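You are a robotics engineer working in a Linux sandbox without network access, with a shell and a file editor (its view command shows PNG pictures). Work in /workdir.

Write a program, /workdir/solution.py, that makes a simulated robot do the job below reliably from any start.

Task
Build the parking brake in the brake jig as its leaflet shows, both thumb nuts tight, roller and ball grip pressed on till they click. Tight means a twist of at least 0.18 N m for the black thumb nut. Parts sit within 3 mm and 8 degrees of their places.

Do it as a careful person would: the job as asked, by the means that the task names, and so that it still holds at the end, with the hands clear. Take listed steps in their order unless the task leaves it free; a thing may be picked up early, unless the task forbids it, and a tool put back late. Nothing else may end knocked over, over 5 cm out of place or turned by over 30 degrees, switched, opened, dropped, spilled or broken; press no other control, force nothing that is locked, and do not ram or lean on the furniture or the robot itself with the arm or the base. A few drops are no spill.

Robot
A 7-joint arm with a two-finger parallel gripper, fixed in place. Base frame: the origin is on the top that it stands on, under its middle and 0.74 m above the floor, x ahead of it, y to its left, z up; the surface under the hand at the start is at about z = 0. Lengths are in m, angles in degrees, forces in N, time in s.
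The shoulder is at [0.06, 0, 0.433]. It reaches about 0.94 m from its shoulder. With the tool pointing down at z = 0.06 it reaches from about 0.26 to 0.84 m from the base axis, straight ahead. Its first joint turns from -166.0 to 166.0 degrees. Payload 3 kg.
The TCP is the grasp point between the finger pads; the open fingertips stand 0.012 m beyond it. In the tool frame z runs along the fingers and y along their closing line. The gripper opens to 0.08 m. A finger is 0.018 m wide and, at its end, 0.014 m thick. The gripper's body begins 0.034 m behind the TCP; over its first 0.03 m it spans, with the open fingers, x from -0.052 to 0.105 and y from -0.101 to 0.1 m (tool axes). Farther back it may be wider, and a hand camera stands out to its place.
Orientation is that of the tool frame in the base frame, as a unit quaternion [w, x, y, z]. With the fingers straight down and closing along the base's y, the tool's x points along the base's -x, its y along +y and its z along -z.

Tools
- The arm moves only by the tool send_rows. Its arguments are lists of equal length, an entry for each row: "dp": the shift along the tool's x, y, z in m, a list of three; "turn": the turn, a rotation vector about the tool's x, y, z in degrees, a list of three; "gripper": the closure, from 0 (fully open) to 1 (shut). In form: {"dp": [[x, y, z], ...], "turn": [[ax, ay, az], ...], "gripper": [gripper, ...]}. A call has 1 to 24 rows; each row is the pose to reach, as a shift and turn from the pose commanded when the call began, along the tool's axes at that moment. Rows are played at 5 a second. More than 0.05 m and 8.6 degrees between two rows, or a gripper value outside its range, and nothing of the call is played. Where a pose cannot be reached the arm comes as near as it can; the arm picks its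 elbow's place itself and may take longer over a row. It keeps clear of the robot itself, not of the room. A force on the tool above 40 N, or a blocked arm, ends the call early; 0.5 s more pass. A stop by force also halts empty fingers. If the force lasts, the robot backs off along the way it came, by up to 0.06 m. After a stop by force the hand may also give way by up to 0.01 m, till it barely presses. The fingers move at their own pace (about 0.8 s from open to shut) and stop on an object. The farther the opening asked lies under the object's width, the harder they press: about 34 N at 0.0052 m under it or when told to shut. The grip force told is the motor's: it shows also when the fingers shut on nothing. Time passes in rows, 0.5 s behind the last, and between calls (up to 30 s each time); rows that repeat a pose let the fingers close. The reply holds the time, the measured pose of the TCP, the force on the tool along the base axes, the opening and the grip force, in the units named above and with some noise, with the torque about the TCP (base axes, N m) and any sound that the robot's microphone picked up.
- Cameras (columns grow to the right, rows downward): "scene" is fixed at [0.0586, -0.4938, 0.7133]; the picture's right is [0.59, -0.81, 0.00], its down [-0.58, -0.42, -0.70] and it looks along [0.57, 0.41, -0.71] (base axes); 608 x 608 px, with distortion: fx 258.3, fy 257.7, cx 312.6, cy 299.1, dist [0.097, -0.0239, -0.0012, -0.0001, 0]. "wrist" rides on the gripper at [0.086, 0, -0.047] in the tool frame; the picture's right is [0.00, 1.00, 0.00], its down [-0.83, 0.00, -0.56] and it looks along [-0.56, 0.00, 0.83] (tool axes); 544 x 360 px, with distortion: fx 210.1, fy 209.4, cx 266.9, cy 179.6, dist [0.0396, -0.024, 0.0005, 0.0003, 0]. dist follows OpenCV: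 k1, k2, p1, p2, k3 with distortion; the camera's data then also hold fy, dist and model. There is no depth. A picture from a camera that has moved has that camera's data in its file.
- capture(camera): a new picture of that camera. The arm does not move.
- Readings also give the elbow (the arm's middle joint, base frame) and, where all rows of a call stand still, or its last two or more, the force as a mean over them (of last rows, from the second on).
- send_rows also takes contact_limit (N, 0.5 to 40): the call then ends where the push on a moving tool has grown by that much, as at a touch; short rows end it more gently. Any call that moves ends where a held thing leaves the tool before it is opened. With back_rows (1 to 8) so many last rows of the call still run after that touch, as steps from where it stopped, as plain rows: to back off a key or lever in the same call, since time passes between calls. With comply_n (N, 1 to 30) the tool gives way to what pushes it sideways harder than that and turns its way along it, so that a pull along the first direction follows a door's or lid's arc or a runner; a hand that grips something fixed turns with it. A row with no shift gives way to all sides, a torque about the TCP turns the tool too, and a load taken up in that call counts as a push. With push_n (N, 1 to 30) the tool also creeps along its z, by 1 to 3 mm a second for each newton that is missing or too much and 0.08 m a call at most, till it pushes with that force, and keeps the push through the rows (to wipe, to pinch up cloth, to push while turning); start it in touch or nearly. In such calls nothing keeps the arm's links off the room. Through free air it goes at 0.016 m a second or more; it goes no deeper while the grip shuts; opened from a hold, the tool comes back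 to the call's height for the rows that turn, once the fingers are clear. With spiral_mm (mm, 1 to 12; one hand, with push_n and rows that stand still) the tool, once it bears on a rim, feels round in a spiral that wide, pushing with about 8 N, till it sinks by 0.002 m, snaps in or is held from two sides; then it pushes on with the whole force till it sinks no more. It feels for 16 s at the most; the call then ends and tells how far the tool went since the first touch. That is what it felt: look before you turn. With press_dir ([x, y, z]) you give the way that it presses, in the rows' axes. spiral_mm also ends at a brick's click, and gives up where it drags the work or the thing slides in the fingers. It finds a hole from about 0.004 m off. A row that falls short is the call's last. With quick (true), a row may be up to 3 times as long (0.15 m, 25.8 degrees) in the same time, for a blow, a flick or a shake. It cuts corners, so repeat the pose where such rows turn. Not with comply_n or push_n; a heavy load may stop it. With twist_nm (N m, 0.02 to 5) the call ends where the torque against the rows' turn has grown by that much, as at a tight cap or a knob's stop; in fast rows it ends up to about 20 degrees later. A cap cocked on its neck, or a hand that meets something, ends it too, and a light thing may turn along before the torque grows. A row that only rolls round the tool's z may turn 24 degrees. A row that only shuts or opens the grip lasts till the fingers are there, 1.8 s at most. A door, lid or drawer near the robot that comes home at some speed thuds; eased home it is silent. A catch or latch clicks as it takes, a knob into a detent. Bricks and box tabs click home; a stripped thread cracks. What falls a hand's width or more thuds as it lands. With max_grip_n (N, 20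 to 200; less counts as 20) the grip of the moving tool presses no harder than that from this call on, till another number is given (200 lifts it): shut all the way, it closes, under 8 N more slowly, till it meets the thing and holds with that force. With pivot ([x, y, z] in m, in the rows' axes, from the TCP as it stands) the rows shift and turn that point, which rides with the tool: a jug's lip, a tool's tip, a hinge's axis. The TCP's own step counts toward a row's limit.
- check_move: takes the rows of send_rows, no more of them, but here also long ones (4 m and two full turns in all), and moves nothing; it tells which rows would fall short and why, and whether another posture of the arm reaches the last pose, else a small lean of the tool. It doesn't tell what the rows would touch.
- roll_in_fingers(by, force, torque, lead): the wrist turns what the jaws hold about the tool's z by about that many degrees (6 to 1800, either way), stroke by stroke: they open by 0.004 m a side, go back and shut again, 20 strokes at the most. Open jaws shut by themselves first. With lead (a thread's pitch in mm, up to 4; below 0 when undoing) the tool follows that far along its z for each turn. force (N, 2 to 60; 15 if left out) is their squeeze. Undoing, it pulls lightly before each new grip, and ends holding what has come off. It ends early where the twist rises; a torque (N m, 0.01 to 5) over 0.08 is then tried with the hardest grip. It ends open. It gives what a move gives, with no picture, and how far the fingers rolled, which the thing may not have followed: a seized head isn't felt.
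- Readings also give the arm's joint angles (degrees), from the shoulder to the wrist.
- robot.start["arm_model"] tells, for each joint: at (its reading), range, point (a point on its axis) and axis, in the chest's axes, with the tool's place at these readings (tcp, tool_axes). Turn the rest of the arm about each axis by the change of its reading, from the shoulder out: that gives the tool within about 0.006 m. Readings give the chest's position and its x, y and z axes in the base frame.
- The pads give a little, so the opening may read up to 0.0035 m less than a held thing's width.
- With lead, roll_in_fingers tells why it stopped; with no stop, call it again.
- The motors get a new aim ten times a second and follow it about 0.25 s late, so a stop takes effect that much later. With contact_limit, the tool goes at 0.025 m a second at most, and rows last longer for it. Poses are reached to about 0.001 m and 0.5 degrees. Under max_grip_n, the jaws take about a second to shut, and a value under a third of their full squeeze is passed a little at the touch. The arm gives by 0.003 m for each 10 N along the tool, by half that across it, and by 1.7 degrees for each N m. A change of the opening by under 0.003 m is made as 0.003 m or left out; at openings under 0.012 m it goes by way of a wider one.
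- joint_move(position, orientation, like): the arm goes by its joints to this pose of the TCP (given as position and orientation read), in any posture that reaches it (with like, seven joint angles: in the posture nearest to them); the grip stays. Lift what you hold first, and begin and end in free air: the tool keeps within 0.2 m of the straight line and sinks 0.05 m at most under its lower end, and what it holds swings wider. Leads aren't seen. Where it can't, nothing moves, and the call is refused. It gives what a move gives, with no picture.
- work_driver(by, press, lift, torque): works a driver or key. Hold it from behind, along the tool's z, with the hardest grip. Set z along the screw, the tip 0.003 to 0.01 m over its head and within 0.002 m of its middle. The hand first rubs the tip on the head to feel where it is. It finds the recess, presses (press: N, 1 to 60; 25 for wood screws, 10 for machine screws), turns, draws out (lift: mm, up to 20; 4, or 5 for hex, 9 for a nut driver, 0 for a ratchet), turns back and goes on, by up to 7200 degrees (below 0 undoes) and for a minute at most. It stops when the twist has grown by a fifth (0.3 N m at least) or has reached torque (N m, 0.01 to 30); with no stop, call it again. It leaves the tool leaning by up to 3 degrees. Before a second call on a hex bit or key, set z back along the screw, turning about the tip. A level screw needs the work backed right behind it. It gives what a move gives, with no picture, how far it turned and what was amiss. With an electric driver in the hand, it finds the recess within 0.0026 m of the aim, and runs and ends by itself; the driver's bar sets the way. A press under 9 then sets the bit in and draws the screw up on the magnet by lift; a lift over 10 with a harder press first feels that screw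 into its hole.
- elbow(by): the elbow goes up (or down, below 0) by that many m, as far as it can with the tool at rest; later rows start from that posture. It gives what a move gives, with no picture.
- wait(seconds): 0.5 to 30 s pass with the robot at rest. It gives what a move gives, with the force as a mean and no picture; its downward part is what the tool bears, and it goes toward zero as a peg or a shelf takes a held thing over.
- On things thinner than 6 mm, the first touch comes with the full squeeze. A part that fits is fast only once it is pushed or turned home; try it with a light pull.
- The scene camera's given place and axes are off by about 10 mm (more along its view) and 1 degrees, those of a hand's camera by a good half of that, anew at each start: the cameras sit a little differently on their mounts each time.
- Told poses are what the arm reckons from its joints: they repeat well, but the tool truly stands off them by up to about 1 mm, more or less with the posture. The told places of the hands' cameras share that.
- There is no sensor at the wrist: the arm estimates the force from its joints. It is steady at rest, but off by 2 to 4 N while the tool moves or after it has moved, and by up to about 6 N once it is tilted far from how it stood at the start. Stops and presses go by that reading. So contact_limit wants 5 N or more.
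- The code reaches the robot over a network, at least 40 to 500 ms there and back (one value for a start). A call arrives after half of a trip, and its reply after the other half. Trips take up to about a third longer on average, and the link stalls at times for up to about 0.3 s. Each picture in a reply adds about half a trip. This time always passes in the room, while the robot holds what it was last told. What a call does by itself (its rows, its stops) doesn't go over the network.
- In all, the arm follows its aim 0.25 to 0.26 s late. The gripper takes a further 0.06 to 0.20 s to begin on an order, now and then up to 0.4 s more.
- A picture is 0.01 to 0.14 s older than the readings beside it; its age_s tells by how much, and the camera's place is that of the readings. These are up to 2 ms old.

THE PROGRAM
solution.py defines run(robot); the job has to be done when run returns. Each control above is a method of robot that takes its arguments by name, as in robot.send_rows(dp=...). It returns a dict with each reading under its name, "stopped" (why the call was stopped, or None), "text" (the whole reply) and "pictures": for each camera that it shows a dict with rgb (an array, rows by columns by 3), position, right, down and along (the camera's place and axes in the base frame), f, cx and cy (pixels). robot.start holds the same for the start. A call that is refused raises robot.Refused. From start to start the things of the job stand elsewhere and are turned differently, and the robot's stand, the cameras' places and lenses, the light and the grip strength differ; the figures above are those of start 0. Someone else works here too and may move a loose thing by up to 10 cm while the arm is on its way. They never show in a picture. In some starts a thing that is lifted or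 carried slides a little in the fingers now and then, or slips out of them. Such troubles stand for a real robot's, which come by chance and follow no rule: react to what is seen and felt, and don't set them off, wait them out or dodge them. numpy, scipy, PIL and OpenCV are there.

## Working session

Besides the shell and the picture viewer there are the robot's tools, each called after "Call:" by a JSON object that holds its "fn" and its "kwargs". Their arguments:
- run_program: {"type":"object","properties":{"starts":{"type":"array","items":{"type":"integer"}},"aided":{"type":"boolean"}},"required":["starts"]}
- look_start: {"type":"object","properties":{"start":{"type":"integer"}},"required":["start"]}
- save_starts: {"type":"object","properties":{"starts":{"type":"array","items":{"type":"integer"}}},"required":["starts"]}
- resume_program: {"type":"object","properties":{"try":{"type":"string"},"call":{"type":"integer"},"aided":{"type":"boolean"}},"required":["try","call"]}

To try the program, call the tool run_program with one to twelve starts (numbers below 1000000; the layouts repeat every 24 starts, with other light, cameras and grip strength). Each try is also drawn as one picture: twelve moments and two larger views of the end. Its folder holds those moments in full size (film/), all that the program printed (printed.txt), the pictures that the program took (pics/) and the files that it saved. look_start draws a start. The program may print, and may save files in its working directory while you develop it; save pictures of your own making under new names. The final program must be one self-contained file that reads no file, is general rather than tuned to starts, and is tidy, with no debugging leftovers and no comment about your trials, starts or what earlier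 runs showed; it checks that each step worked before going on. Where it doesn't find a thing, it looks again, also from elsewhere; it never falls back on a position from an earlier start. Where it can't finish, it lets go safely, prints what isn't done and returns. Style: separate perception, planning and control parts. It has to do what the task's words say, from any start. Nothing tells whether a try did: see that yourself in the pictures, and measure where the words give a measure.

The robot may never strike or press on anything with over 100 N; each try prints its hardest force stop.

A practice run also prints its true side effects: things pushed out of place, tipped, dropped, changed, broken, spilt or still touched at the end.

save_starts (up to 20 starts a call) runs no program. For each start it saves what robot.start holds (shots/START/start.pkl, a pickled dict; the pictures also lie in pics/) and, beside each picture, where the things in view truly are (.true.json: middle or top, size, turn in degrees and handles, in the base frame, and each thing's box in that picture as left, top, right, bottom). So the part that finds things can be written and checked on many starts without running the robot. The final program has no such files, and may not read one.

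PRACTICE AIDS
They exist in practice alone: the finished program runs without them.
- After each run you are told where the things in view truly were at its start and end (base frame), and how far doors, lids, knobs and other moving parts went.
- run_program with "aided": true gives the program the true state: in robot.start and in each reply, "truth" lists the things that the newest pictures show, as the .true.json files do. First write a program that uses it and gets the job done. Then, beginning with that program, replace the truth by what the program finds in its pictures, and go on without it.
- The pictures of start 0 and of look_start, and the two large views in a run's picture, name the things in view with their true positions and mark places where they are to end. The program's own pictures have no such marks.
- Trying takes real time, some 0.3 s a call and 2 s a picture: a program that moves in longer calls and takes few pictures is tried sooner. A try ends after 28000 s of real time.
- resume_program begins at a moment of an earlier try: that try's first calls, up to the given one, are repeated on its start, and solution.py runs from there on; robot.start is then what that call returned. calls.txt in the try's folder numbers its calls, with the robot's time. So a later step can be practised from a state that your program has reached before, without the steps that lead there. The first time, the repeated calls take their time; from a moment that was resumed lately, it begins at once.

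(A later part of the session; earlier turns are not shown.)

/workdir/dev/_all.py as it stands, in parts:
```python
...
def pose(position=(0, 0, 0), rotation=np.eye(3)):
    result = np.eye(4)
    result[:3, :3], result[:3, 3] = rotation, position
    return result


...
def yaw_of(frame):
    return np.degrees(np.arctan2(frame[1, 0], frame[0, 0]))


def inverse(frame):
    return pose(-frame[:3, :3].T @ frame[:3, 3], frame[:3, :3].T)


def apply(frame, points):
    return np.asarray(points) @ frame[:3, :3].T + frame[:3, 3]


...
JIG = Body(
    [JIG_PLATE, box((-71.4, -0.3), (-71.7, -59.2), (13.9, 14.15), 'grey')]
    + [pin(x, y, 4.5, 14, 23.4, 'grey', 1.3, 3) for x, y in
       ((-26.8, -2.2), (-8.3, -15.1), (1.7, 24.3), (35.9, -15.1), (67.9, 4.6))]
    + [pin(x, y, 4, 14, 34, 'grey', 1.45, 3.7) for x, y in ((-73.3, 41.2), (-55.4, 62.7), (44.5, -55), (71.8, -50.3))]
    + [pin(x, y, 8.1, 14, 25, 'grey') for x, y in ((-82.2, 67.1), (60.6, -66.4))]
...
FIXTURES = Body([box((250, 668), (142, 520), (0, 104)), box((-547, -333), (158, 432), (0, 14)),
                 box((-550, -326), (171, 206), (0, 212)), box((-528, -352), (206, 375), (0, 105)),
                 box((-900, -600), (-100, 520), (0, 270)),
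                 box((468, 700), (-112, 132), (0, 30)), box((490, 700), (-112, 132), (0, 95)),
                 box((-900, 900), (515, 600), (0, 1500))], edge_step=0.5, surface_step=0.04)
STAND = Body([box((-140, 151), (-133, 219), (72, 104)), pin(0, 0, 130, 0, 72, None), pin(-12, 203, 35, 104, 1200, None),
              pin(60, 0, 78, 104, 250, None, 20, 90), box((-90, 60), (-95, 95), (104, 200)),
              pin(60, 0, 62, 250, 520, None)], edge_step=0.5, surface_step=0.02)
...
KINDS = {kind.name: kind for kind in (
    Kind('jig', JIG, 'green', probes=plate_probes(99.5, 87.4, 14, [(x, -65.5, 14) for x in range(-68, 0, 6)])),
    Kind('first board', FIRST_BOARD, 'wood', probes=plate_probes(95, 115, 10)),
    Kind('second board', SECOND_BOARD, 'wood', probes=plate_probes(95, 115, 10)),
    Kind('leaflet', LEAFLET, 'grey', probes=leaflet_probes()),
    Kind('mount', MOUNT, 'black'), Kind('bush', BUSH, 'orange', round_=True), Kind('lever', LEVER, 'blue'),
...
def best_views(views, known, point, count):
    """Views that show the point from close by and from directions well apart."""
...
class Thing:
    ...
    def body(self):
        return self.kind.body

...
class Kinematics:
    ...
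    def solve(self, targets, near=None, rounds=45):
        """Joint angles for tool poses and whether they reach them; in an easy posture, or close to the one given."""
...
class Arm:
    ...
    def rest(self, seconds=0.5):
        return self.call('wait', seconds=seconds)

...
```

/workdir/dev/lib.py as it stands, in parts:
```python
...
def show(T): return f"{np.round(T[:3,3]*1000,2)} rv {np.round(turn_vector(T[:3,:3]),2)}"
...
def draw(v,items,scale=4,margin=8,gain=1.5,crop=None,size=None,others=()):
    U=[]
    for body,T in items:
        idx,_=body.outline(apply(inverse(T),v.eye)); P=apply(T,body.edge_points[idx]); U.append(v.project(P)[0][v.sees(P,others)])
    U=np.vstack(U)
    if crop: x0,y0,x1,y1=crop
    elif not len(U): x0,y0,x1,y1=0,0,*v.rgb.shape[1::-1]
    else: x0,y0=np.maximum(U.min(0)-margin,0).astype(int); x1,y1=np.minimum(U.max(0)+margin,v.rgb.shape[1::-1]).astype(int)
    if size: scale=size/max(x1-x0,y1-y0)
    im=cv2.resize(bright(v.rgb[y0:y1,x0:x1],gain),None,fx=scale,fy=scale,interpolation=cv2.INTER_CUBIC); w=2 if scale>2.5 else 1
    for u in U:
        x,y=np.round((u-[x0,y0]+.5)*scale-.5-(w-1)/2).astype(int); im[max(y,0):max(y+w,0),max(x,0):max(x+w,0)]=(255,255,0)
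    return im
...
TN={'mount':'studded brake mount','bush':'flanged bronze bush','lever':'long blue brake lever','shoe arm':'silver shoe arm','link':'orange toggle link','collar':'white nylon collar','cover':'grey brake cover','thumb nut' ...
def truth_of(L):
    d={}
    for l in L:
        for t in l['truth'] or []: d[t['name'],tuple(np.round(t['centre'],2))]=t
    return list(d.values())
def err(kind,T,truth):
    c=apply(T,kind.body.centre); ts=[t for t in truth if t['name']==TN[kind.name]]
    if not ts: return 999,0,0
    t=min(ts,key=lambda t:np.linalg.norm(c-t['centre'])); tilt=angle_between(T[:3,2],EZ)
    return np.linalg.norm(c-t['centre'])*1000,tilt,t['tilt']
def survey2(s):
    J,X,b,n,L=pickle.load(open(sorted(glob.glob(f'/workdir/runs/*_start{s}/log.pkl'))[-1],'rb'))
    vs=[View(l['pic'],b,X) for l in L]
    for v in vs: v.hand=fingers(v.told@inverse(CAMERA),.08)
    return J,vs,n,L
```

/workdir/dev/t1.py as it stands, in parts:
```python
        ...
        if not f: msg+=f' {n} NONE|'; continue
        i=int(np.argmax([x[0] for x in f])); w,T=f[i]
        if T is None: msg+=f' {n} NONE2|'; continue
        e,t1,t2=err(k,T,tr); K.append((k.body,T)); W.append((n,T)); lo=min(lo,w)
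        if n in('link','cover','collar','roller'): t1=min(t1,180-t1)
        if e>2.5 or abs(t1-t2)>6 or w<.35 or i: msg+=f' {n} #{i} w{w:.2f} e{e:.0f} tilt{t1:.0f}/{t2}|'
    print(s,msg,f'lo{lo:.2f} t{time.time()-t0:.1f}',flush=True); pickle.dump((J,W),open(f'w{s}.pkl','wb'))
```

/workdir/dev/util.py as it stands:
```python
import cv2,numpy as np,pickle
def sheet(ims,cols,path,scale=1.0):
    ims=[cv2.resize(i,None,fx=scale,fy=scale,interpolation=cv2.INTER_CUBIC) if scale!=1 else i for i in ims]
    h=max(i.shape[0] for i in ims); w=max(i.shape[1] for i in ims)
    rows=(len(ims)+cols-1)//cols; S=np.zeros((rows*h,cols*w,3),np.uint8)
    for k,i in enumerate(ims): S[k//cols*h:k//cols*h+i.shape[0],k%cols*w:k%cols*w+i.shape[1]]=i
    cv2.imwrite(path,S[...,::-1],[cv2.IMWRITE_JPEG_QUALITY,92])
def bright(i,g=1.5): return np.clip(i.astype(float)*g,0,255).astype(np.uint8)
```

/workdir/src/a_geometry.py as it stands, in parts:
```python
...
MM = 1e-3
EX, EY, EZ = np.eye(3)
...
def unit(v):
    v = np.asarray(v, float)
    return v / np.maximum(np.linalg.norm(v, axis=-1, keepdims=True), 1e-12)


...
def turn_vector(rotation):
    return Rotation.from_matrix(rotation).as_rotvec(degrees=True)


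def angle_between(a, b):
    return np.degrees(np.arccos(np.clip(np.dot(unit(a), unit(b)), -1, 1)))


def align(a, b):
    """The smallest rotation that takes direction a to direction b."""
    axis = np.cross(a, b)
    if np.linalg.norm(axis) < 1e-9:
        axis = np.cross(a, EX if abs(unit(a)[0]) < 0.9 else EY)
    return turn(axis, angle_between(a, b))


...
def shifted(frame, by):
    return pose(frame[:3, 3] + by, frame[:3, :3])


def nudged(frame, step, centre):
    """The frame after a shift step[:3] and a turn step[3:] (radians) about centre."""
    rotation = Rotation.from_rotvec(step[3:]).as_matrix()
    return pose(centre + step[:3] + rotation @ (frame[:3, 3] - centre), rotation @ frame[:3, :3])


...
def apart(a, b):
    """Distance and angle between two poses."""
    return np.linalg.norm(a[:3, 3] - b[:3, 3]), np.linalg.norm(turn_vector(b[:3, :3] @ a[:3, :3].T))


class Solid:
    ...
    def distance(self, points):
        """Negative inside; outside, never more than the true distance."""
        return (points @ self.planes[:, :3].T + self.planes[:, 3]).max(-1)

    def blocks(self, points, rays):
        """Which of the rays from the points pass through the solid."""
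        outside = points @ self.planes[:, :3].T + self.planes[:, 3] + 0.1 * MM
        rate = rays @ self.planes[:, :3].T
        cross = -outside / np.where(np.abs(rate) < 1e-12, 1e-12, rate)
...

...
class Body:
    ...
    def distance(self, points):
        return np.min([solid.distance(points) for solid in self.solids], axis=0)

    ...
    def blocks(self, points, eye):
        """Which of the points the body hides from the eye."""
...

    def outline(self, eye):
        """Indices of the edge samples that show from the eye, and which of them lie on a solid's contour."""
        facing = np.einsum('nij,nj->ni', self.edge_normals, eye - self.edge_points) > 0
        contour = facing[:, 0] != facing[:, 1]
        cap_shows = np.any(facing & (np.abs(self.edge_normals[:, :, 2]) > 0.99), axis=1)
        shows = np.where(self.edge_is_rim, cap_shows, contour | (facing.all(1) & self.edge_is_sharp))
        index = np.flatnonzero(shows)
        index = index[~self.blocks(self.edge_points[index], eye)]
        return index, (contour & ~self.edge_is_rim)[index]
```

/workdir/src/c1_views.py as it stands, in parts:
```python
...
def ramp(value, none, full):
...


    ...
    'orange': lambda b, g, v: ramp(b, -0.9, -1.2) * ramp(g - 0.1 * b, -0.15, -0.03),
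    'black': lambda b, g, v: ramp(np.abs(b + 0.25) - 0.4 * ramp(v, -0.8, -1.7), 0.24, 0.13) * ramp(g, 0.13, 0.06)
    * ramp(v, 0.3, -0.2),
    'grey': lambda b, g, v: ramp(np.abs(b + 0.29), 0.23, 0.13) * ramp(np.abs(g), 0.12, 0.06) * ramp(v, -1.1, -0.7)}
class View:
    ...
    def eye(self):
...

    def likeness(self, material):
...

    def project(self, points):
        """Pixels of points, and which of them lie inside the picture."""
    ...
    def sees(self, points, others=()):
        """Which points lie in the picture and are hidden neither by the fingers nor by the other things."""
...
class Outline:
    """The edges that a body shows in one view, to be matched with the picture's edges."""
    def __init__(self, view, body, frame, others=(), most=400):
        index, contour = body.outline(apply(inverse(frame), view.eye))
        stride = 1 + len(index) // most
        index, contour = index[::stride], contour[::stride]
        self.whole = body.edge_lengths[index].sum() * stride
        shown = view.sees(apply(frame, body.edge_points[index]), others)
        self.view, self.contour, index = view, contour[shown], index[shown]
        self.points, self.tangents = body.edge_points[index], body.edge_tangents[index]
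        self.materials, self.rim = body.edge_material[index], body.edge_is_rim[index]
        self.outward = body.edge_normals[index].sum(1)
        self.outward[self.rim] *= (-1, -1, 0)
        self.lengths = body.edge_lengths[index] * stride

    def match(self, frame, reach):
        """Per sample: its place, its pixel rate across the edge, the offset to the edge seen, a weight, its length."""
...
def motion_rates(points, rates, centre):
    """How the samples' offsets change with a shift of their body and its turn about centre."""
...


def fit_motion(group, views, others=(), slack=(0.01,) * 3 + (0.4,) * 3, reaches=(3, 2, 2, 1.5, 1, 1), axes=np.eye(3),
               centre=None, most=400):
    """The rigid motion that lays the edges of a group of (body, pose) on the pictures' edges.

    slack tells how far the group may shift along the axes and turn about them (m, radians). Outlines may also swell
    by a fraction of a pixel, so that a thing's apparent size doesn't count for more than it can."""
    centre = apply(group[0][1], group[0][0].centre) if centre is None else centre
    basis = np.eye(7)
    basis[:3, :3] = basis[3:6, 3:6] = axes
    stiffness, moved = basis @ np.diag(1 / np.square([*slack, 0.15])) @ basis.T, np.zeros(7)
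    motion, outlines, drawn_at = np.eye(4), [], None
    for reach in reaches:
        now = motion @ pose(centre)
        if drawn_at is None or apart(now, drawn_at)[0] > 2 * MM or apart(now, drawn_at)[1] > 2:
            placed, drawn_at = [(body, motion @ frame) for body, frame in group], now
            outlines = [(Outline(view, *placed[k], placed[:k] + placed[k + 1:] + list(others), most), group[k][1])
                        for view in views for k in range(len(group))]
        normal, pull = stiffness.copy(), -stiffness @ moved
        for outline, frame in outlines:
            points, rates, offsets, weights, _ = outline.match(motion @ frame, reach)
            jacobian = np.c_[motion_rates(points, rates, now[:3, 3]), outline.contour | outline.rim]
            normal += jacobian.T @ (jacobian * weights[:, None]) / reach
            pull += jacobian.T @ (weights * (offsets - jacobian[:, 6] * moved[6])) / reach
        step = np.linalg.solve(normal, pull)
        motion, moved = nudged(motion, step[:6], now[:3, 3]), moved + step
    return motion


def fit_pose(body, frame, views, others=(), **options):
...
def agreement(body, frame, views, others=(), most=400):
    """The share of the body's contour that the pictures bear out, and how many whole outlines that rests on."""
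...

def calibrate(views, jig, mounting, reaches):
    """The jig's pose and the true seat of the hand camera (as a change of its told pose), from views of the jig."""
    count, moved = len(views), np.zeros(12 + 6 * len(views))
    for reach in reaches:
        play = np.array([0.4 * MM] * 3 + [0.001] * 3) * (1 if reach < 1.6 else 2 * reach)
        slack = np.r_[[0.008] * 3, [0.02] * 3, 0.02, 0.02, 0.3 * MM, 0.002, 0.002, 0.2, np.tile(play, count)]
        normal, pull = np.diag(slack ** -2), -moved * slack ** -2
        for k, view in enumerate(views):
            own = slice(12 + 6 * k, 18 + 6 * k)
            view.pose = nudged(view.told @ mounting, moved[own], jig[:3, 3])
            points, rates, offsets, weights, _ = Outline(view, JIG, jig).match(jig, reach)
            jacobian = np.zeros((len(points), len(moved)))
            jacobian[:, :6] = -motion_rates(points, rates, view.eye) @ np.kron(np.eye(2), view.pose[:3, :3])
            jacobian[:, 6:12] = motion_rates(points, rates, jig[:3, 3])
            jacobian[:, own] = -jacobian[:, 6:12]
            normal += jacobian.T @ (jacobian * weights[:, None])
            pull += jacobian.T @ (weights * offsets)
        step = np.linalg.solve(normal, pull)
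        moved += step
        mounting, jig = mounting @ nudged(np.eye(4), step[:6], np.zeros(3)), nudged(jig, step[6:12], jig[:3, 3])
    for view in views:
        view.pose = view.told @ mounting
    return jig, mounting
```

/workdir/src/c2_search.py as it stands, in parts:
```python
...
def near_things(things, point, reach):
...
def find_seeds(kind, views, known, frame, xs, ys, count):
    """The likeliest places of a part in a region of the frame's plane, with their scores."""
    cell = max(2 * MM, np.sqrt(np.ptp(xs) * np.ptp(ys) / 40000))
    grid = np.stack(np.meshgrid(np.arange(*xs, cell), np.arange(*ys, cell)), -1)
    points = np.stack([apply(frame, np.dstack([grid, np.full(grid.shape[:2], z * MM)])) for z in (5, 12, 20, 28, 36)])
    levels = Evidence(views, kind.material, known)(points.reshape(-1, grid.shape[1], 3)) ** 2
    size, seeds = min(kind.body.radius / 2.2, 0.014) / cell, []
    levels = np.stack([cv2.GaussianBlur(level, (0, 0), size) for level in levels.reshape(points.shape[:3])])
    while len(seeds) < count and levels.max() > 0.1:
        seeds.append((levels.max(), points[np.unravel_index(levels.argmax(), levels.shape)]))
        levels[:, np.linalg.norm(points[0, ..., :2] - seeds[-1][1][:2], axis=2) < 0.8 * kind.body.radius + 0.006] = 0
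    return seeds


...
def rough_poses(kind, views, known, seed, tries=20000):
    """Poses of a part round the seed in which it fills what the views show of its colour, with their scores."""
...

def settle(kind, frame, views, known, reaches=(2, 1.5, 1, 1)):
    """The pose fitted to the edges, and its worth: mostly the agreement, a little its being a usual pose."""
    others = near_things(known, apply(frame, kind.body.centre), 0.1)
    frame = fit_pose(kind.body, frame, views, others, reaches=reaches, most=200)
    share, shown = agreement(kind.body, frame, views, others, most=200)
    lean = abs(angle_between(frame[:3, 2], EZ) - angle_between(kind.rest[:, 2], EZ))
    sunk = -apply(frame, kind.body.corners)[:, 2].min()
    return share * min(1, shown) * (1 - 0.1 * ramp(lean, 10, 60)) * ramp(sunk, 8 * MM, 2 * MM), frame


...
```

View /workdir/dev/v/a.png

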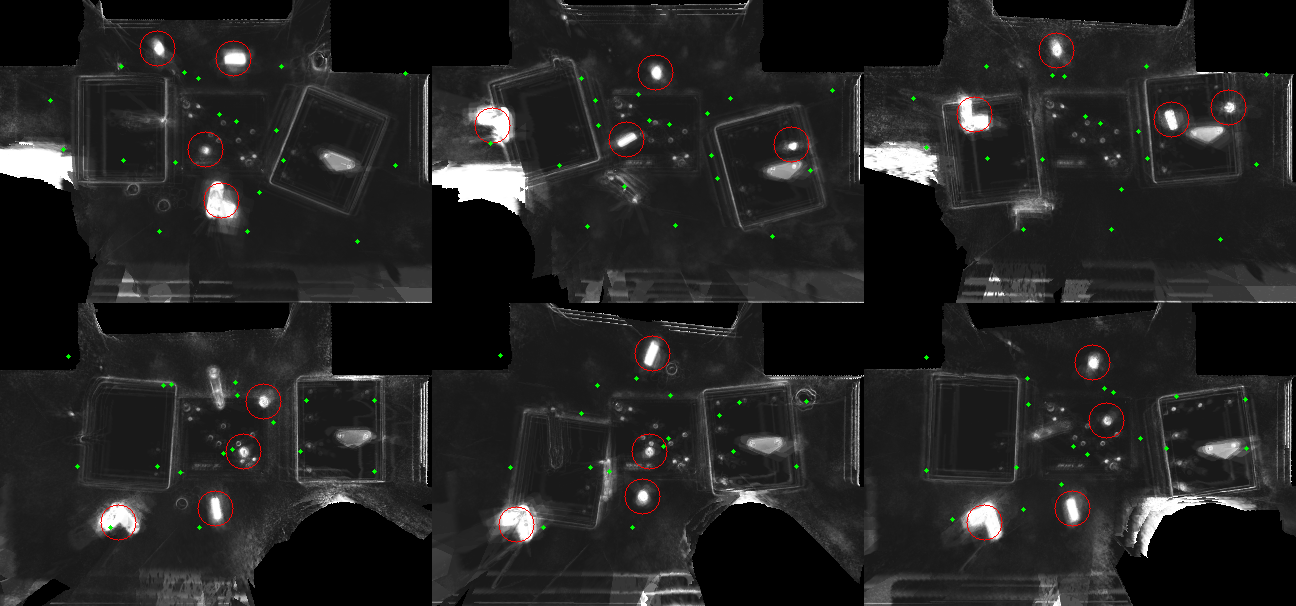

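```bash
cd /workdir/dev && cat > t10.py <<'EOF'
from lib import *
ims=[]
for a in sys.argv[1:]:
    name,s,i=a.split(','); s=int(s); i=int(i)
    J,vs,n,L=survey2(s); tr=truth_of(L); t=sorted([t for t in tr if t['name']==TN[name]],key=lambda t:-t['centre'][2])[i]; c=np.array(t['centre'])
    v=best_views(vs,[],c,3)[1]; u=v.project(c[None])[0][0].astype(int); r=28
    x0,y0=max(u[0]-r,0),max(u[1]-r,0); sl=np.s_[y0:y0+2*r,x0:x0+2*r]
    a=np.zeros((2*r,2*r,3),np.uint8); b=a.copy(); A=bright(v.rgb[sl],2); a[:A.shape[0],:A.shape[1]]=A; b[:A.shape[0],:A.shape[1]]=v.likeness(KINDS[name].material)[sl][...,None]*255
    ims.append(cv2.resize(np.vstack([a,b]),None,fx=3,fy=3)); lg=np.log((v.image+4)/v.bench)[u[1]-6:u[1]+7,u[0]-6:u[0]+7].reshape(-1,3); print(s,v.bench,np.median(v.image[u[1]-6:u[1]+7,u[0]-6:u[0]+7].reshape(-1,3),0),np.percentile(np.c_[lg[:,2]-lg[:,0],lg[:,1]-lg[:,[0,2]].mean(1),lg.mean(1)],[15,50,85],axis=0).T.tolist().__repr__()[:0],np.percentile(np.c_[lg[:,2]-lg[:,0],lg[:,1]-lg[:,[0,2]].mean(1),lg.mean(1)],[15,50,85],axis=0).T.ravel())
cv2.imwrite('v/a.png',np.hstack(ims)[...,::-1])
EOF
OMP_NUM_THREADS=1 python3 t10.py "thumb nut,67,0" "thumb nut,65,0" "thumb nut,75,0" "thumb nut,82,0" "thumb nut,79,0" "bush,79,0" "collar,65,0" "collar,67,0"
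```

```text
67 [ 88.09  98.6  106.3 ] [52.17 49.54 50.04]  [-0.25 -0.23 -0.21 -0.06 -0.04 -0.03 -2.82 -0.58 -0.52]
65 [ 97.2  110.46 120.17] [17.   17.28 16.69]  [-0.3  -0.24 -0.15 -0.05  0.01  0.16 -2.92 -1.66 -1.42]
75 [ 94.21 116.18 134.59] [31.62 34.98 38.42]  [-0.32 -0.21 -0.17 -0.07 -0.04  0.06 -3.08 -1.08 -0.77]
82 [112.94 125.06 131.36] [21.   19.43 18.75]  [-0.26 -0.24 -0.16 -0.04 -0.01  0.18 -3.12 -1.63 -1.29]
79 [111.91 128.97 141.23] [32.7  32.08 32.64]  [-0.25 -0.23 -0.21 -0.05 -0.04 -0.02 -1.33 -1.25 -1.17]
79 [111.91 128.97 141.23] [86.69 52.97 17.21]  [-1.98 -1.69 -1.32  0.17  0.23  0.33 -1.33 -0.97 -0.48]
65 [ 97.2  110.46 120.17] [92.99 88.01 79.15]  [-0.41 -0.35 -0.33 -0.    0.01  0.03 -0.86 -0.18  0.39]
67 [ 88.09  98.6  106.3 ] [149.28 141.67 128.68]  [-0.37 -0.34 -0.32 -0.    0.    0.01 -0.33  0.39  0.55]
```

View /workdir/dev/v/a.png

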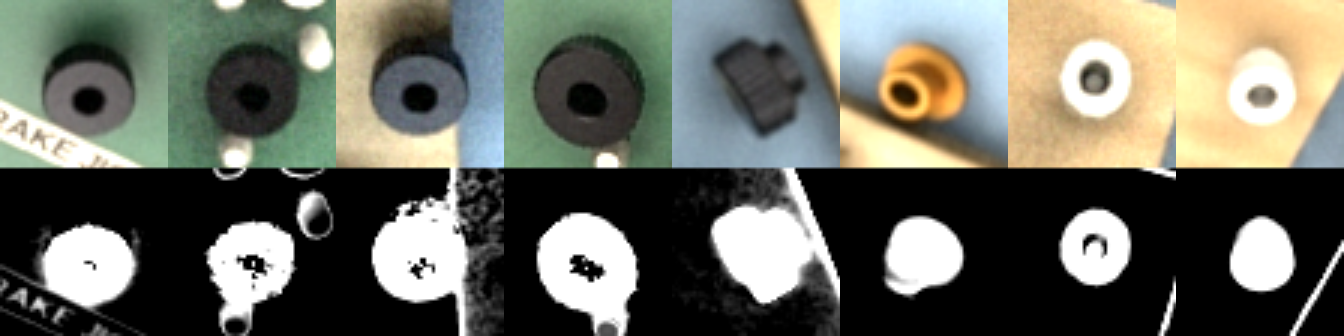

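```bash
cd /workdir/dev && sed -i 's/ramp(v, -0.8, -1.7), 0.24, 0.13) \* ramp(g, 0.13, 0.06)$/ramp(v, -0.8, -1.7), 0.24, 0.13)/; s/^    \* ramp(v, 0.3, -0.2),/    * ramp(g - 0.2 * ramp(v, -1.6, -2.6), 0.13, 0.06) * ramp(v, 0.3, -0.2),/' ../src/c1_views.py && cat > t12.py <<'EOF'
from lib import *
for s in map(int,sys.argv[1:]):
    J,vs,n,L=survey2(s); tr=truth_of(L); _,W=pickle.load(open(f'w{s}.pkl','rb')); print(s,show(J),show(inverse(vs[0].told)@vs[0].pose))
    for nme,T in W[3:]:
        k=KINDS[nme]
        if err(k,T,tr)[0]>5: continue
        c=apply(T,k.body.centre); t=min([t for t in tr if t['name']==TN[nme]],key=lambda t:np.linalg.norm(c-t['centre'])); msg=f"{nme:10s} d {np.round((c-t['centre'])*1000,1)} "
        for v in best_views(vs,[],c,4):
            T2=fit_pose(k.body,T,[v],slack=(.003,.003,1e-6,1e-6,1e-6,1e-6),axes=v.pose[:3,:3],reaches=(2,2,1.5,1,1)); d=(T2[:3,3]-T[:3,3])@v.pose[:3,:2]*1000
            msg+=f"| {np.linalg.norm(v.eye-c)*100:.0f}cm {d[0]:.1f},{d[1]:.1f} {agreement(k.body,T,[v])[0]:.2f}>{agreement(k.body,T2,[v])[0]:.2f}"
        print(msg)
EOF
OMP_NUM_THREADS=1 python3 t12.py 79 65
```

```text
79 [284.12 280.03  -0.19] rv [  0.17   0.27 -90.17] [ 1.7  -1.68  3.78] rv [-0.5  -0.13  0.12]
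link       d [-1.5 -1.6 -0.6] | 18cm 0.9,-0.9 0.53>0.61| 21cm 0.5,0.4 0.46>0.56| 18cm 2.3,0.7 0.25>0.50| 26cm -0.4,-0.7 0.58>0.63
cover      d [-1.1 -0.5  0.6] | 18cm 0.6,0.2 0.68>0.71| 21cm -1.4,0.2 0.45>0.66| 22cm 1.3,0.1 0.44>0.48| 23cm -1.4,-0.3 0.36>0.41
collar     d [-1.  -0.  -0.9] | 18cm 0.5,0.1 0.79>0.93| 18cm 0.2,-0.9 0.40>0.36| 18cm 0.2,-0.7 0.47>0.58| 23cm -1.2,-0.7 0.35>0.61
collar     d [-1.2  0.5  2. ] | 17cm -0.0,0.2 0.73>0.73| 20cm 0.7,-1.3 0.12>0.18| 21cm 0.6,-2.2 0.20>0.43| 18cm 0.1,-0.1 0.68>0.68
lever      d [-2.8  0.   1.1] | 14cm -0.0,-0.2 0.32>0.31| 17cm -0.3,0.4 0.35>0.41| 20cm -0.0,-0.6 0.27>0.33| 22cm -0.8,-0.5 0.12>0.14
ball grip  d [-1.  -1.3 -0.3] | 17cm 0.2,-0.1 0.62>0.66| 18cm 1.9,-0.6 0.27>0.74| 20cm -0.3,-0.5 0.58>0.63| 23cm -0.4,-0.0 0.75>0.79
bush       d [-0.8  0.1 -1. ] | 16cm -0.1,-0.4 0.40>0.42| 16cm -0.5,-0.9 0.17>0.22| 19cm 1.9,-0.5 0.17>0.21| 18cm -0.7,-0.4 0.25>0.32
bush       d [-2.4  1.1 -0.1] | 18cm -0.7,-0.4 0.26>0.28| 20cm -1.2,-0.2 0.25>0.33| 24cm -1.1,0.8 0.16>0.18| 24cm -0.3,-0.2 0.22>0.25
mount      d [-2.2 -1.2  0.9] | 17cm 0.5,-0.3 0.19>0.20| 18cm -1.0,-0.8 0.19>0.25| 28cm -3.0,-1.6 0.20>0.35| 18cm 0.9,-0.6 0.19>0.20
thumb nut  d [-0.4 -0.2 -0.2] | 18cm 0.4,-1.1 0.48>0.49| 21cm 0.9,-0.0 0.54>0.63| 25cm -0.2,0.5 0.56>0.55| 28cm 0.1,0.3 0.63>0.64
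shoe arm   d [-0.6  0.2 -0. ] | 17cm -0.5,-0.5 0.32>0.33| 18cm -0.6,-0.3 0.30>0.35| 18cm -0.2,-0.4 0.38>0.38| 18cm 0.4,0.3 0.33>0.36
65 [399.64  -3.91   0.11] rv [   0.19    0.21 -134.86] [ 2.49 -2.45 -2.01] rv [ 0.16 -0.06 -0.39]
link       d [-0.2 -0.6  0.6] | 18cm 0.5,-0.5 0.45>0.56| 18cm 0.6,0.2 0.57>0.67| 21cm -0.2,-0.2 0.46>0.45| 21cm -0.8,-1.0 0.37>0.54
cover      d [ 0.4 -0.4  1.8] | 18cm -0.2,-1.1 0.33>0.49| 18cm 0.0,0.4 0.47>0.47| 18cm -0.7,-0.8 0.37>0.54| 20cm 0.8,0.9 0.29>0.39
collar     d [-0.2 -1.   2.5] | 18cm -0.0,-0.0 0.88>0.88| 18cm -0.3,-1.7 0.28>0.40| 22cm 0.2,-2.2 0.16>0.46| 23cm -0.7,-1.4 0.21>0.27
lever      d [ 0.9 -1.3 -0.2] | 17cm 0.5,-0.6 0.38>0.39| 21cm 0.8,0.1 0.45>0.55| 21cm -0.5,0.2 0.51>0.52| 26cm 0.2,0.6 0.50>0.52
ball grip  d [ 0.8 -1.4  0.6] | 14cm -0.0,-0.1 0.65>0.67| 18cm -1.2,-1.2 0.34>0.70| 18cm -0.8,-0.4 0.54>0.77| 19cm 0.0,-0.2 0.73>0.74
bush       d [ 0.4 -1.1 -0.2] | 18cm 0.3,0.2 0.45>0.47| 18cm -0.0,-0.0 0.39>0.39| 18cm 0.1,0.0 0.47>0.44| 26cm 0.9,0.0 0.28>0.30
bush       d [-0.1 -0.1 -0.6] | 18cm 0.0,-0.1 0.44>0.47| 18cm 0.1,-0.3 0.36>0.36| 18cm 0.1,-0.1 0.36>0.35| 26cm -0.8,0.5 0.26>0.29
roller     d [ 0.2 -1.   0.3] | 16cm 0.1,-0.3 0.79>0.82| 21cm 0.2,-0.2 0.73>0.73| 21cm -0.8,0.1 0.57>0.68| 24cm 0.1,-0.1 0.83>0.83
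thumb nut  d [ 1.4 -1.   2.4] | 18cm 0.1,-0.1 0.49>0.50| 18cm 1.3,-2.3 0.23>0.39| 19cm 0.9,-0.1 0.23>0.29| 20cm -0.4,0.4 0.32>0.34
thumb nut  d [ 1.1 -1.1  2.6] | 18cm -0.3,-1.4 0.21>0.29| 18cm -0.5,1.0 0.17>0.19| 18cm -0.1,0.1 0.27>0.27| 19cm 0.0,-0.2 0.49>0.50
```

```bash
cd /workdir && python3 - <<'EOF'
s=open('src/c1_views.py').read()
a=s.index('def fit_motion('); b=s.index('def calibrate(')
s=s[:a]+'''class Fit:
    """The rigid motion that lays the edges of a group of (body, pose) on the pictures' edges.

    slack tells how far the group may shift along the axes and turn about them (m, radians), and play how far each
    view may be off sideways. Outlines may also swell by a fraction of a pixel, so that a thing's apparent size doesn't
    count for more than it can. share is the part of the silhouettes that the pictures bear out, and shown the number
    of whole outlines that this rests on."""

    def __init__(self, group, views, others=(), slack=(0.01,) * 3 + (0.4,) * 3, reaches=(3, 2, 2, 1.5, 1, 1),
                 axes=np.eye(3), centre=None, play=0.7 * MM, most=300):
        self.group, self.views, self.others, self.most = group, views, list(others), most
        self.centre = apply(group[0][1], group[0][0].centre) if centre is None else centre
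        basis = np.eye(7 + 2 * len(views))
        basis[:3, :3] = basis[3:6, 3:6] = axes
        self.stiffness = basis @ np.diag(1 / np.square([*slack, 0.15] + [play, play] * len(views))) @ basis.T
        self.motion, self.moved, self.outlines, self.drawn_at = np.eye(4), np.zeros(len(basis)), [], None
        for reach in reaches:
            self._step(reach)
        self.pose = self.motion @ group[0][1]
        sums = sum((np.array([weights @ outline.contour, lengths @ outline.contour, outline.shown / len(group)])
                    for _, outline, (*_, weights, lengths) in self._matches(1.2)), np.zeros(3))
        self.share, self.shown = sums[0] / max(sums[1], 1e-9), sums[2]

    def _matches(self, reach):
        now = self.motion @ pose(self.centre)
        if self.drawn_at is None or apart(now, self.drawn_at)[0] > 2 * MM or apart(now, self.drawn_at)[1] > 2:
            things, self.drawn_at = [(body, self.motion @ frame) for body, frame in self.group], now
            self.outlines = [[Outline(view, *thing, things[:k] + things[k + 1:] + self.others, self.most)
                              for k, thing in enumerate(things)] for view in self.views]
        for k, view in enumerate(self.views):
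            own = slice(7 + 2 * k, 9 + 2 * k)
            motion = shifted(self.motion, view.pose[:3, :2] @ self.moved[own])
            for outline, (_, frame) in zip(self.outlines[k], self.group):
                yield own, outline, outline.match(motion @ frame, reach)

    def _step(self, reach):
        centre = apply(self.motion, self.centre)
        normal, pull = self.stiffness.copy(), -self.stiffness @ self.moved
        for own, outline, (points, rates, offsets, weights, _) in self._matches(reach):
            jacobian = np.zeros((len(points), len(pull)))
            jacobian[:, :7] = np.c_[motion_rates(points, rates, centre), outline.contour | outline.rim]
            jacobian[:, own] = rates @ outline.view.pose[:3, :2]
            normal += jacobian.T @ (jacobian * weights[:, None]) / reach
            pull += jacobian.T @ (weights * (offsets - jacobian[:, 6] * self.moved[6])) / reach
        step = np.linalg.solve(normal, pull)
        self.motion, self.moved = nudged(self.motion, step[:6], centre), self.moved + step


'''+s[b:]
s=s.replace('''        index, contour = body.outline(apply(inverse(frame), view.eye))
        stride = 1 + len(index) // most
        index, contour = index[::stride], contour[::stride]
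        self.whole = body.edge_lengths[index].sum() * stride
        shown = view.sees(apply(frame, body.edge_points[index]), others)
        self.view, self.contour, index = view, contour[shown], index[shown]
''','''        index, contour, stride = body.outline(apply(inverse(frame), view.eye), most)
        shown = view.sees(apply(frame, body.edge_points[index]), others)
        self.shown = body.edge_lengths[index] @ shown / body.edge_lengths[index].sum()
        self.view, self.contour, index = view, contour[shown], index[shown]
''')
open('src/c1_views.py','w').write(s)
s=open('src/a_geometry.py').read()
a=s.index('    def outline(self, eye):')
s=s[:a]+'''    def outline(self, eye, most):
        """Every so-manieth of the edge samples that show from the eye, which of them lie on the silhouette, and the
        stride."""
        facing = np.einsum('nij,nj->ni', self.edge_normals, eye - self.edge_points) > 0
        contour = (facing[:, 0] != facing[:, 1]) & ~self.edge_is_rim
        cap_shows = np.any(facing & (np.abs(self.edge_normals[:, :, 2]) > 0.99), axis=1)
        index = np.flatnonzero(np.where(self.edge_is_rim, cap_shows, contour | (facing.all(1) & self.edge_is_sharp)))
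        stride = 1 + len(index) // most
        index = index[::stride]
        index = index[~self.blocks(self.edge_points[index], eye)]
        points, contour = self.edge_points[index], contour[index]
        across = unit(np.cross(points - eye, self.edge_tangents[index]))
        beside = points + 1 * MM * across * np.sign(np.einsum('ni,nki->n', across, self.edge_normals[index]))[:, None]
        if len(self.solids) > 1 and self.radius < 0.1:
            contour &= ~self.blocks(2 * beside - eye, eye)
        return index, contour, stride
'''
open('src/a_geometry.py','w').write(s)
s=open('src/c2_search.py').read()
s=s.replace('''    levels = np.stack([cv2.GaussianBlur(level, (0, 0), size) for level in levels.reshape(points.shape[:3])])
''','''    levels = np.stack([cv2.GaussianBlur(level, (0, 0), size) - 0.7 * cv2.GaussianBlur(level, (0, 0), 3 * size)
                       for level in levels.reshape(points.shape[:3])])
    levels[:, STAND.distance(points[0] * (1, 1, 0) + 0.09 * EZ) < 0] = 0
''').replace("levels.max() > 0.1:","levels.max() > 0.06:")
a=s.index('def settle(')
s=s[:a]+'''class Sighting:
    """A part's pose fitted to the edges. Its worth is mostly the fit's share, and a little its being a usual pose."""

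    def __init__(self, kind, frame, views, known, level=False):
        if level:
            frame = nudged(frame, np.r_[0, 0, 0, np.radians(turn_vector(align(frame[:3, 2], EZ)))],
                           apply(frame, kind.body.centre))
        fit = Fit([(kind.body, frame)], views, near_things(known, apply(frame, kind.body.centre), 0.1),
                  (0.005,) * 3 + ((1e-6, 1e-6, 0.2) if level else (0.2,) * 3), (2, 2, 1.5, 1, 1), most=200)
        lean = abs(angle_between(fit.pose[:3, 2], EZ) - angle_between(kind.rest[:, 2], EZ))
        sunk = -apply(fit.pose, kind.body.corners)[:, 2].min()
        self.pose, self.lean = fit.pose, lean
        self.worth = fit.share * min(1, fit.shown) * ramp(sunk, 8 * MM, 2 * MM) * (
            1 - 0.1 * ramp(lean, 10, 60) + (0.06 if level else 0))


def settle(kind, frame, views, known):
    """The better of a free fit and a level one."""
    sightings = [Sighting(kind, frame, views, known)]
    if angle_between(sightings[0].pose[:3, 2], EZ) * kind.body.radius < 0.45:
        sightings.append(Sighting(kind, sightings[0].pose, views, known, True))
    return max(sightings, key=lambda sighting: sighting.worth)


def find_pose(kind, views, known, seed):
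    """The best pose of a part round the seed, with its worth."""
    views = best_views(views, known, seed, 5)
    found = rough_poses(kind, views, known, seed) if len(views) > 1 else []
    hits = [(settle(kind, frame, views[:4], known), score) for score, frame in found if score > 0.75 * found[0][0] > 0]
    return max([(hit.worth, hit.pose, score) for hit, score in hits], key=lambda hit: hit[0], default=(0, None, 0))
'''
open('src/c2_search.py','w').write(s)
s=open('dev/lib.py').read()
s=s.replace("idx,_=body.outline(apply(inverse(T),v.eye))","idx=body.outline(apply(inverse(T),v.eye),3000)[0]")
s+='''
def fit_pose(body,frame,views,others=(),**o): return Fit([(body,frame)],views,others,**o).pose
def agreement(body,frame,views,others=()):
    f=Fit([(body,frame)],views,others,reaches=()); return f.share,f.shown
'''
open('dev/lib.py','w').write(s)
s=open('dev/t1.py').read()
s=s.replace("w,T=f[i]\n","w,T,sc=f[i]\n").replace("""        if e>2.5 or abs(t1-t2)>6 or w<.35 or i: msg+=f' {n} #{i} w{w:.2f} e{e:.0f} tilt{t1:.0f}/{t2}|'""",
"""        es=[(x[0],x[2],err(k,x[1],tr)[0]) for x in f if x[1] is not None]; pickle.dump((s,n,es),open('stats.pkl','ab'))
        i=min([j for j,x in enumerate(f) if x[1] is not None and err(k,x[1],tr)[0]<e+2])
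        if e>3 or abs(t1-t2)>6 or w<.3 or i: msg+=f' {n} #{i} w{w:.2f} s{sc:.2f} e{e:.0f} tilt{t1:.0f}/{t2}|'""")
open('dev/t1.py','w').write(s)
EOF
cd dev; cat > r1.sh <<'EOF'
export OMP_NUM_THREADS=1; rm -f stats.pkl; python3 -c "import lib"; python3 t1.py 57 63 65 67 71 > o1.txt & sleep 1; python3 t1.py 74 75 79 82; wait; cat o1.txt
EOF
bash r1.sh
```

```text
74 t2.3| lo0.41 t30.3
75 t2.3| shoe arm #0 w0.17 s0.49 e4 tilt91/90| lo0.17 t28.9
79 t2.2| lo0.34 t31.1
82 t2.2| mount #0 w0.15 s0.47 e6 tilt0/10| roller #1 w0.75 s0.60 e1 tilt89/89| thumb nut #1 w0.88 s0.71 e1 tilt0/0| thumb nut #1 w0.48 s0.70 e1 tilt0/0| shoe arm #0 w0.20 s0.53 e8 tilt68/38| lo0.15 t31.7
57 t2.2| thumb nut #0 w0.28 s0.69 e3 tilt36/0| shoe arm #1 w0.54 s0.53 e1 tilt0/0| lo0.28 t31.1
63 t2.1| collar #0 w0.65 s0.73 e1 tilt11/0| mount #0 w0.20 s0.51 e2 tilt0/0| lo0.20 t30.4
65 t2.3| collar #0 w0.25 s0.63 e6 tilt31/0| bush #0 w0.39 s0.73 e1 tilt7/0| shoe arm #1 w0.34 s0.49 e10 tilt36/13| lo0.25 t30.3
67 t2.3| thumb nut #0 w0.30 s0.68 e4 tilt30/0| shoe arm #1 w0.22 s0.47 e7 tilt9/5| lo0.22 t29.3
71 t2.2| ball grip #0 w0.70 s0.72 e3 tilt80/82| mount #0 w0.15 s0.49 e9 tilt0/14| thumb nut #0 w0.39 s0.53 e45 tilt37/0| lo0.15 t28.4
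```

```bash
cd /workdir/dev && cat > t13.py <<'EOF'
from lib import *
rows=[]
for a in sys.argv[1:]:
    name,s,i=a.split(','); s=int(s); i=int(i); J,vs,n,L=survey2(s); _,W=pickle.load(open(f'w{s}.pkl','rb')); T=[T for n,T in W if n==name][i]; k=KINDS[name]; c=apply(T,k.body.centre); ims=[]
    for v in best_views(vs,[(FIXTURES,J),(STAND,np.eye(4))],c,4):
        u=v.project(c[None])[0][0].astype(int); r=int(k.body.radius*1.25*210/np.linalg.norm(v.eye-c)); x0,y0=max(u[0]-r,0),max(u[1]-r,0)
        A=draw(v,[(k.body,T)],crop=(x0,y0,min(544,x0+2*r),min(360,y0+2*r)),scale=170/(2*r),gain=1.6)[:170,:170]; im=np.zeros((170,170,3),np.uint8); im[:A.shape[0],:A.shape[1]]=A; ims.append(im)
    rows.append(np.hstack(ims))
if len(rows)%2: rows.append(rows[0]*0)
cv2.imwrite('v/a.png',np.vstack([np.hstack(rows[k:k+2]) for k in range(0,len(rows),2)])[...,::-1])
EOF
OMP_NUM_THREADS=1 python3 t13.py mount,82,0 mount,71,0 mount,63,0 "shoe arm,82,0" "shoe arm,65,0" "shoe arm,67,0" "shoe arm,75,0" "thumb nut,67,1" "thumb nut,57,1" collar,65,1
```

```text
(no output)
```

View /workdir/dev/v/a.png

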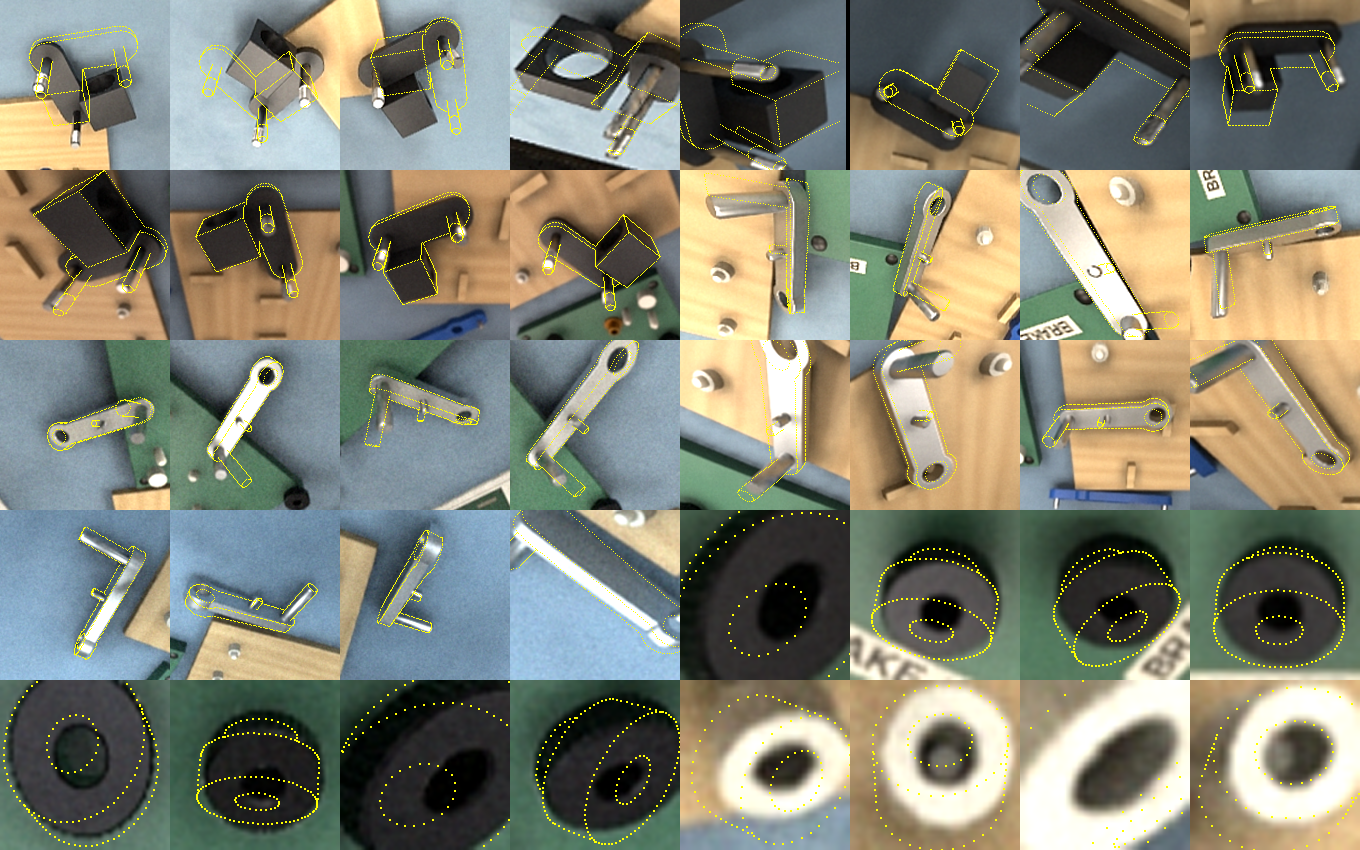

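```bash
cd /workdir/dev && cat > t14.py <<'EOF'
from lib import *
for a in sys.argv[1:]:
    name,s,i=a.split(','); s=int(s); i=int(i); J,vs,n,L=survey2(s); tr=truth_of(L); _,W=pickle.load(open(f'w{s}.pkl','rb')); T=[T for n,T in W if n==name][i]; k=KINDS[name]; c=apply(T,k.body.centre)
    K=[(FIXTURES,J),(STAND,np.eye(4)),(JIG,J)]+[(KINDS[n].body,X) for n,X in W if X is not T]; t=min([t for t in tr if t['name']==TN[name]],key=lambda t:np.linalg.norm(c-t['centre']))
    V=best_views(vs,K,c,5); t0=time.time(); R=rough_poses(k,V,K,c); t1=time.time(); print(a,'yaw',t['yaw'],'tilt',t['tilt'],end=': ')
    for sc,X in R:
        h=settle(k,X,V[:4],K); print(f"s{sc:.2f} e{err(k,X,tr)[0]:.0f} y{yaw_of(X):.0f} t{err(k,X,tr)[1]:.0f}>w{h.worth:.2f} e{err(k,h.pose,tr)[0]:.0f} t{err(k,h.pose,tr)[1]:.0f}",end=' | ')
    print(round(t1-t0,1),round(time.time()-t1,1))
EOF
OMP_NUM_THREADS=1 python3 t14.py mount,82,0 mount,71,0 mount,63,0 "shoe arm,82,0" "shoe arm,65,0" "shoe arm,67,0" "shoe arm,75,0" "thumb nut,67,1" "thumb nut,57,1" collar,65,1
```

```text
mount,82,0 yaw -36.0 tilt 10: s0.50 e8 y-143 t4>w0.12 e6 t5 | s0.47 e29 y-90 t3>w0.05 e26 t0 | s0.46 e8 y-167 t2>w0.07 e7 t0 | s0.46 e14 y-124 t4>w0.06 e12 t6 | s0.46 e30 y-64 t1>w0.06 e29 t0 | s0.45 e20 y-113 t9>w0.05 e19 t11 | 0.5 0.3
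mount,71,0 yaw 90.0 tilt 14: s0.49 e24 y45 t2>w0.07 e24 t0 | s0.49 e21 y11 t4>w0.05 e22 t0 | s0.48 e36 y6 t2>w0.12 e33 t0 | s0.47 e46 y-56 t9>w0.07 e48 t12 | s0.47 e12 y104 t11>w0.18 e5 t0 | s0.47 e49 y-86 t7>w0.12 e47 t12 | 0.4 0.3
mount,63,0 yaw -72.0 tilt 0: s0.54 e11 y-164 t2>w0.07 e10 t0 | s0.53 e40 y-174 t115>w0.00 e40 t112 | s0.51 e7 y-153 t3>w0.05 e6 t0 | s0.51 e15 y-138 t3>w0.05 e17 t0 | s0.50 e4 y-63 t2>w0.44 e2 t0 | s0.49 e46 y120 t9>w0.09 e47 t0 | 0.5 0.3
shoe arm,82,0 yaw -49.0 tilt 38: s0.55 e3 y-46 t36>w0.48 e2 t38 | s0.47 e10 y-47 t9>w0.15 e10 t0 | s0.45 e10 y131 t9>w0.15 e11 t7 | s0.45 e8 y137 t48>w0.17 e6 t50 | s0.45 e31 y130 t71>w0.08 e30 t72 | s0.41 e7 y-42 t23>w0.21 e5 t26 | 0.5 0.2
shoe arm,65,0 yaw 147.0 tilt 13: s0.52 e20 y-34 t81>w0.16 e18 t69 | s0.49 e5 y144 t23>w0.26 e4 t17 | s0.49 e7 y148 t17>w0.30 e4 t16 | s0.49 e7 y-34 t29>w0.20 e7 t27 | s0.49 e24 y-27 t90>w0.09 e26 t92 | s0.46 e13 y-33 t12>w0.15 e12 t10 | 0.5 0.2
shoe arm,67,0 yaw 7.0 tilt 5: s0.47 e22 y-177 t97>w0.22 e22 t92 | s0.45 e10 y-173 t33>w0.17 e11 t31 | s0.45 e7 y6 t22>w0.24 e7 t27 | s0.44 e30 y11 t136>w0.00 e31 t146 | s0.43 e26 y-173 t119>w0.12 e26 t125 | s0.43 e9 y-170 t26>w0.20 e9 t28 | 0.4 0.2
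shoe arm,75,0 yaw -178.0 tilt 90: s0.50 e5 y179 t111>w0.06 e3 t109 | s0.41 e34 y-177 t114>w0.00 e35 t109 | s0.38 e19 y-1 t172>w0.00 e18 t172 | s0.38 e39 y-179 t97>w0.11 e38 t104 | s0.38 e36 y1 t86>w0.11 e37 t82 | s0.37 e24 y7 t36>w0.10 e23 t38 | 0.4 0.1
thumb nut,67,1 yaw -155.0 tilt 0: s0.69 e4 y154 t85>w0.28 e6 t80 | s0.69 e5 y-179 t64>w0.21 e5 t66 | s0.69 e5 y14 t93>w0.26 e5 t95 | s0.69 e5 y-70 t79>w0.20 e5 t78 | s0.68 e5 y142 t67>w0.24 e5 t70 | s0.67 e4 y-27 t39>w0.31 e5 t32 | 0.4 0.2
thumb nut,57,1 yaw -178.0 tilt 0: s0.69 e4 y-167 t47>w0.29 e3 t45 | s0.69 e6 y-108 t78>w0.20 e5 t81 | s0.69 e6 y163 t116>w0.26 e7 t123 | s0.68 e6 y-173 t117>w0.30 e7 t124 | s0.68 e2 y134 t9>w0.45 e1 t0 | s0.67 e5 y-121 t41>w0.28 e3 t32 | 0.4 0.2
collar,65,1 yaw -134.0 tilt 0: s0.65 e6 y-105 t18>w0.28 e5 t29 | s0.63 e6 y41 t35>w0.29 e6 t40 | s0.62 e7 y-106 t136>w0.25 e6 t140 | s0.62 e6 y-129 t27>w0.34 e3 t0 | s0.61 e5 y-50 t122>w0.26 e4 t125 | s0.61 e6 y49 t96>w0.26 e7 t102 | 0.3 0.2
```

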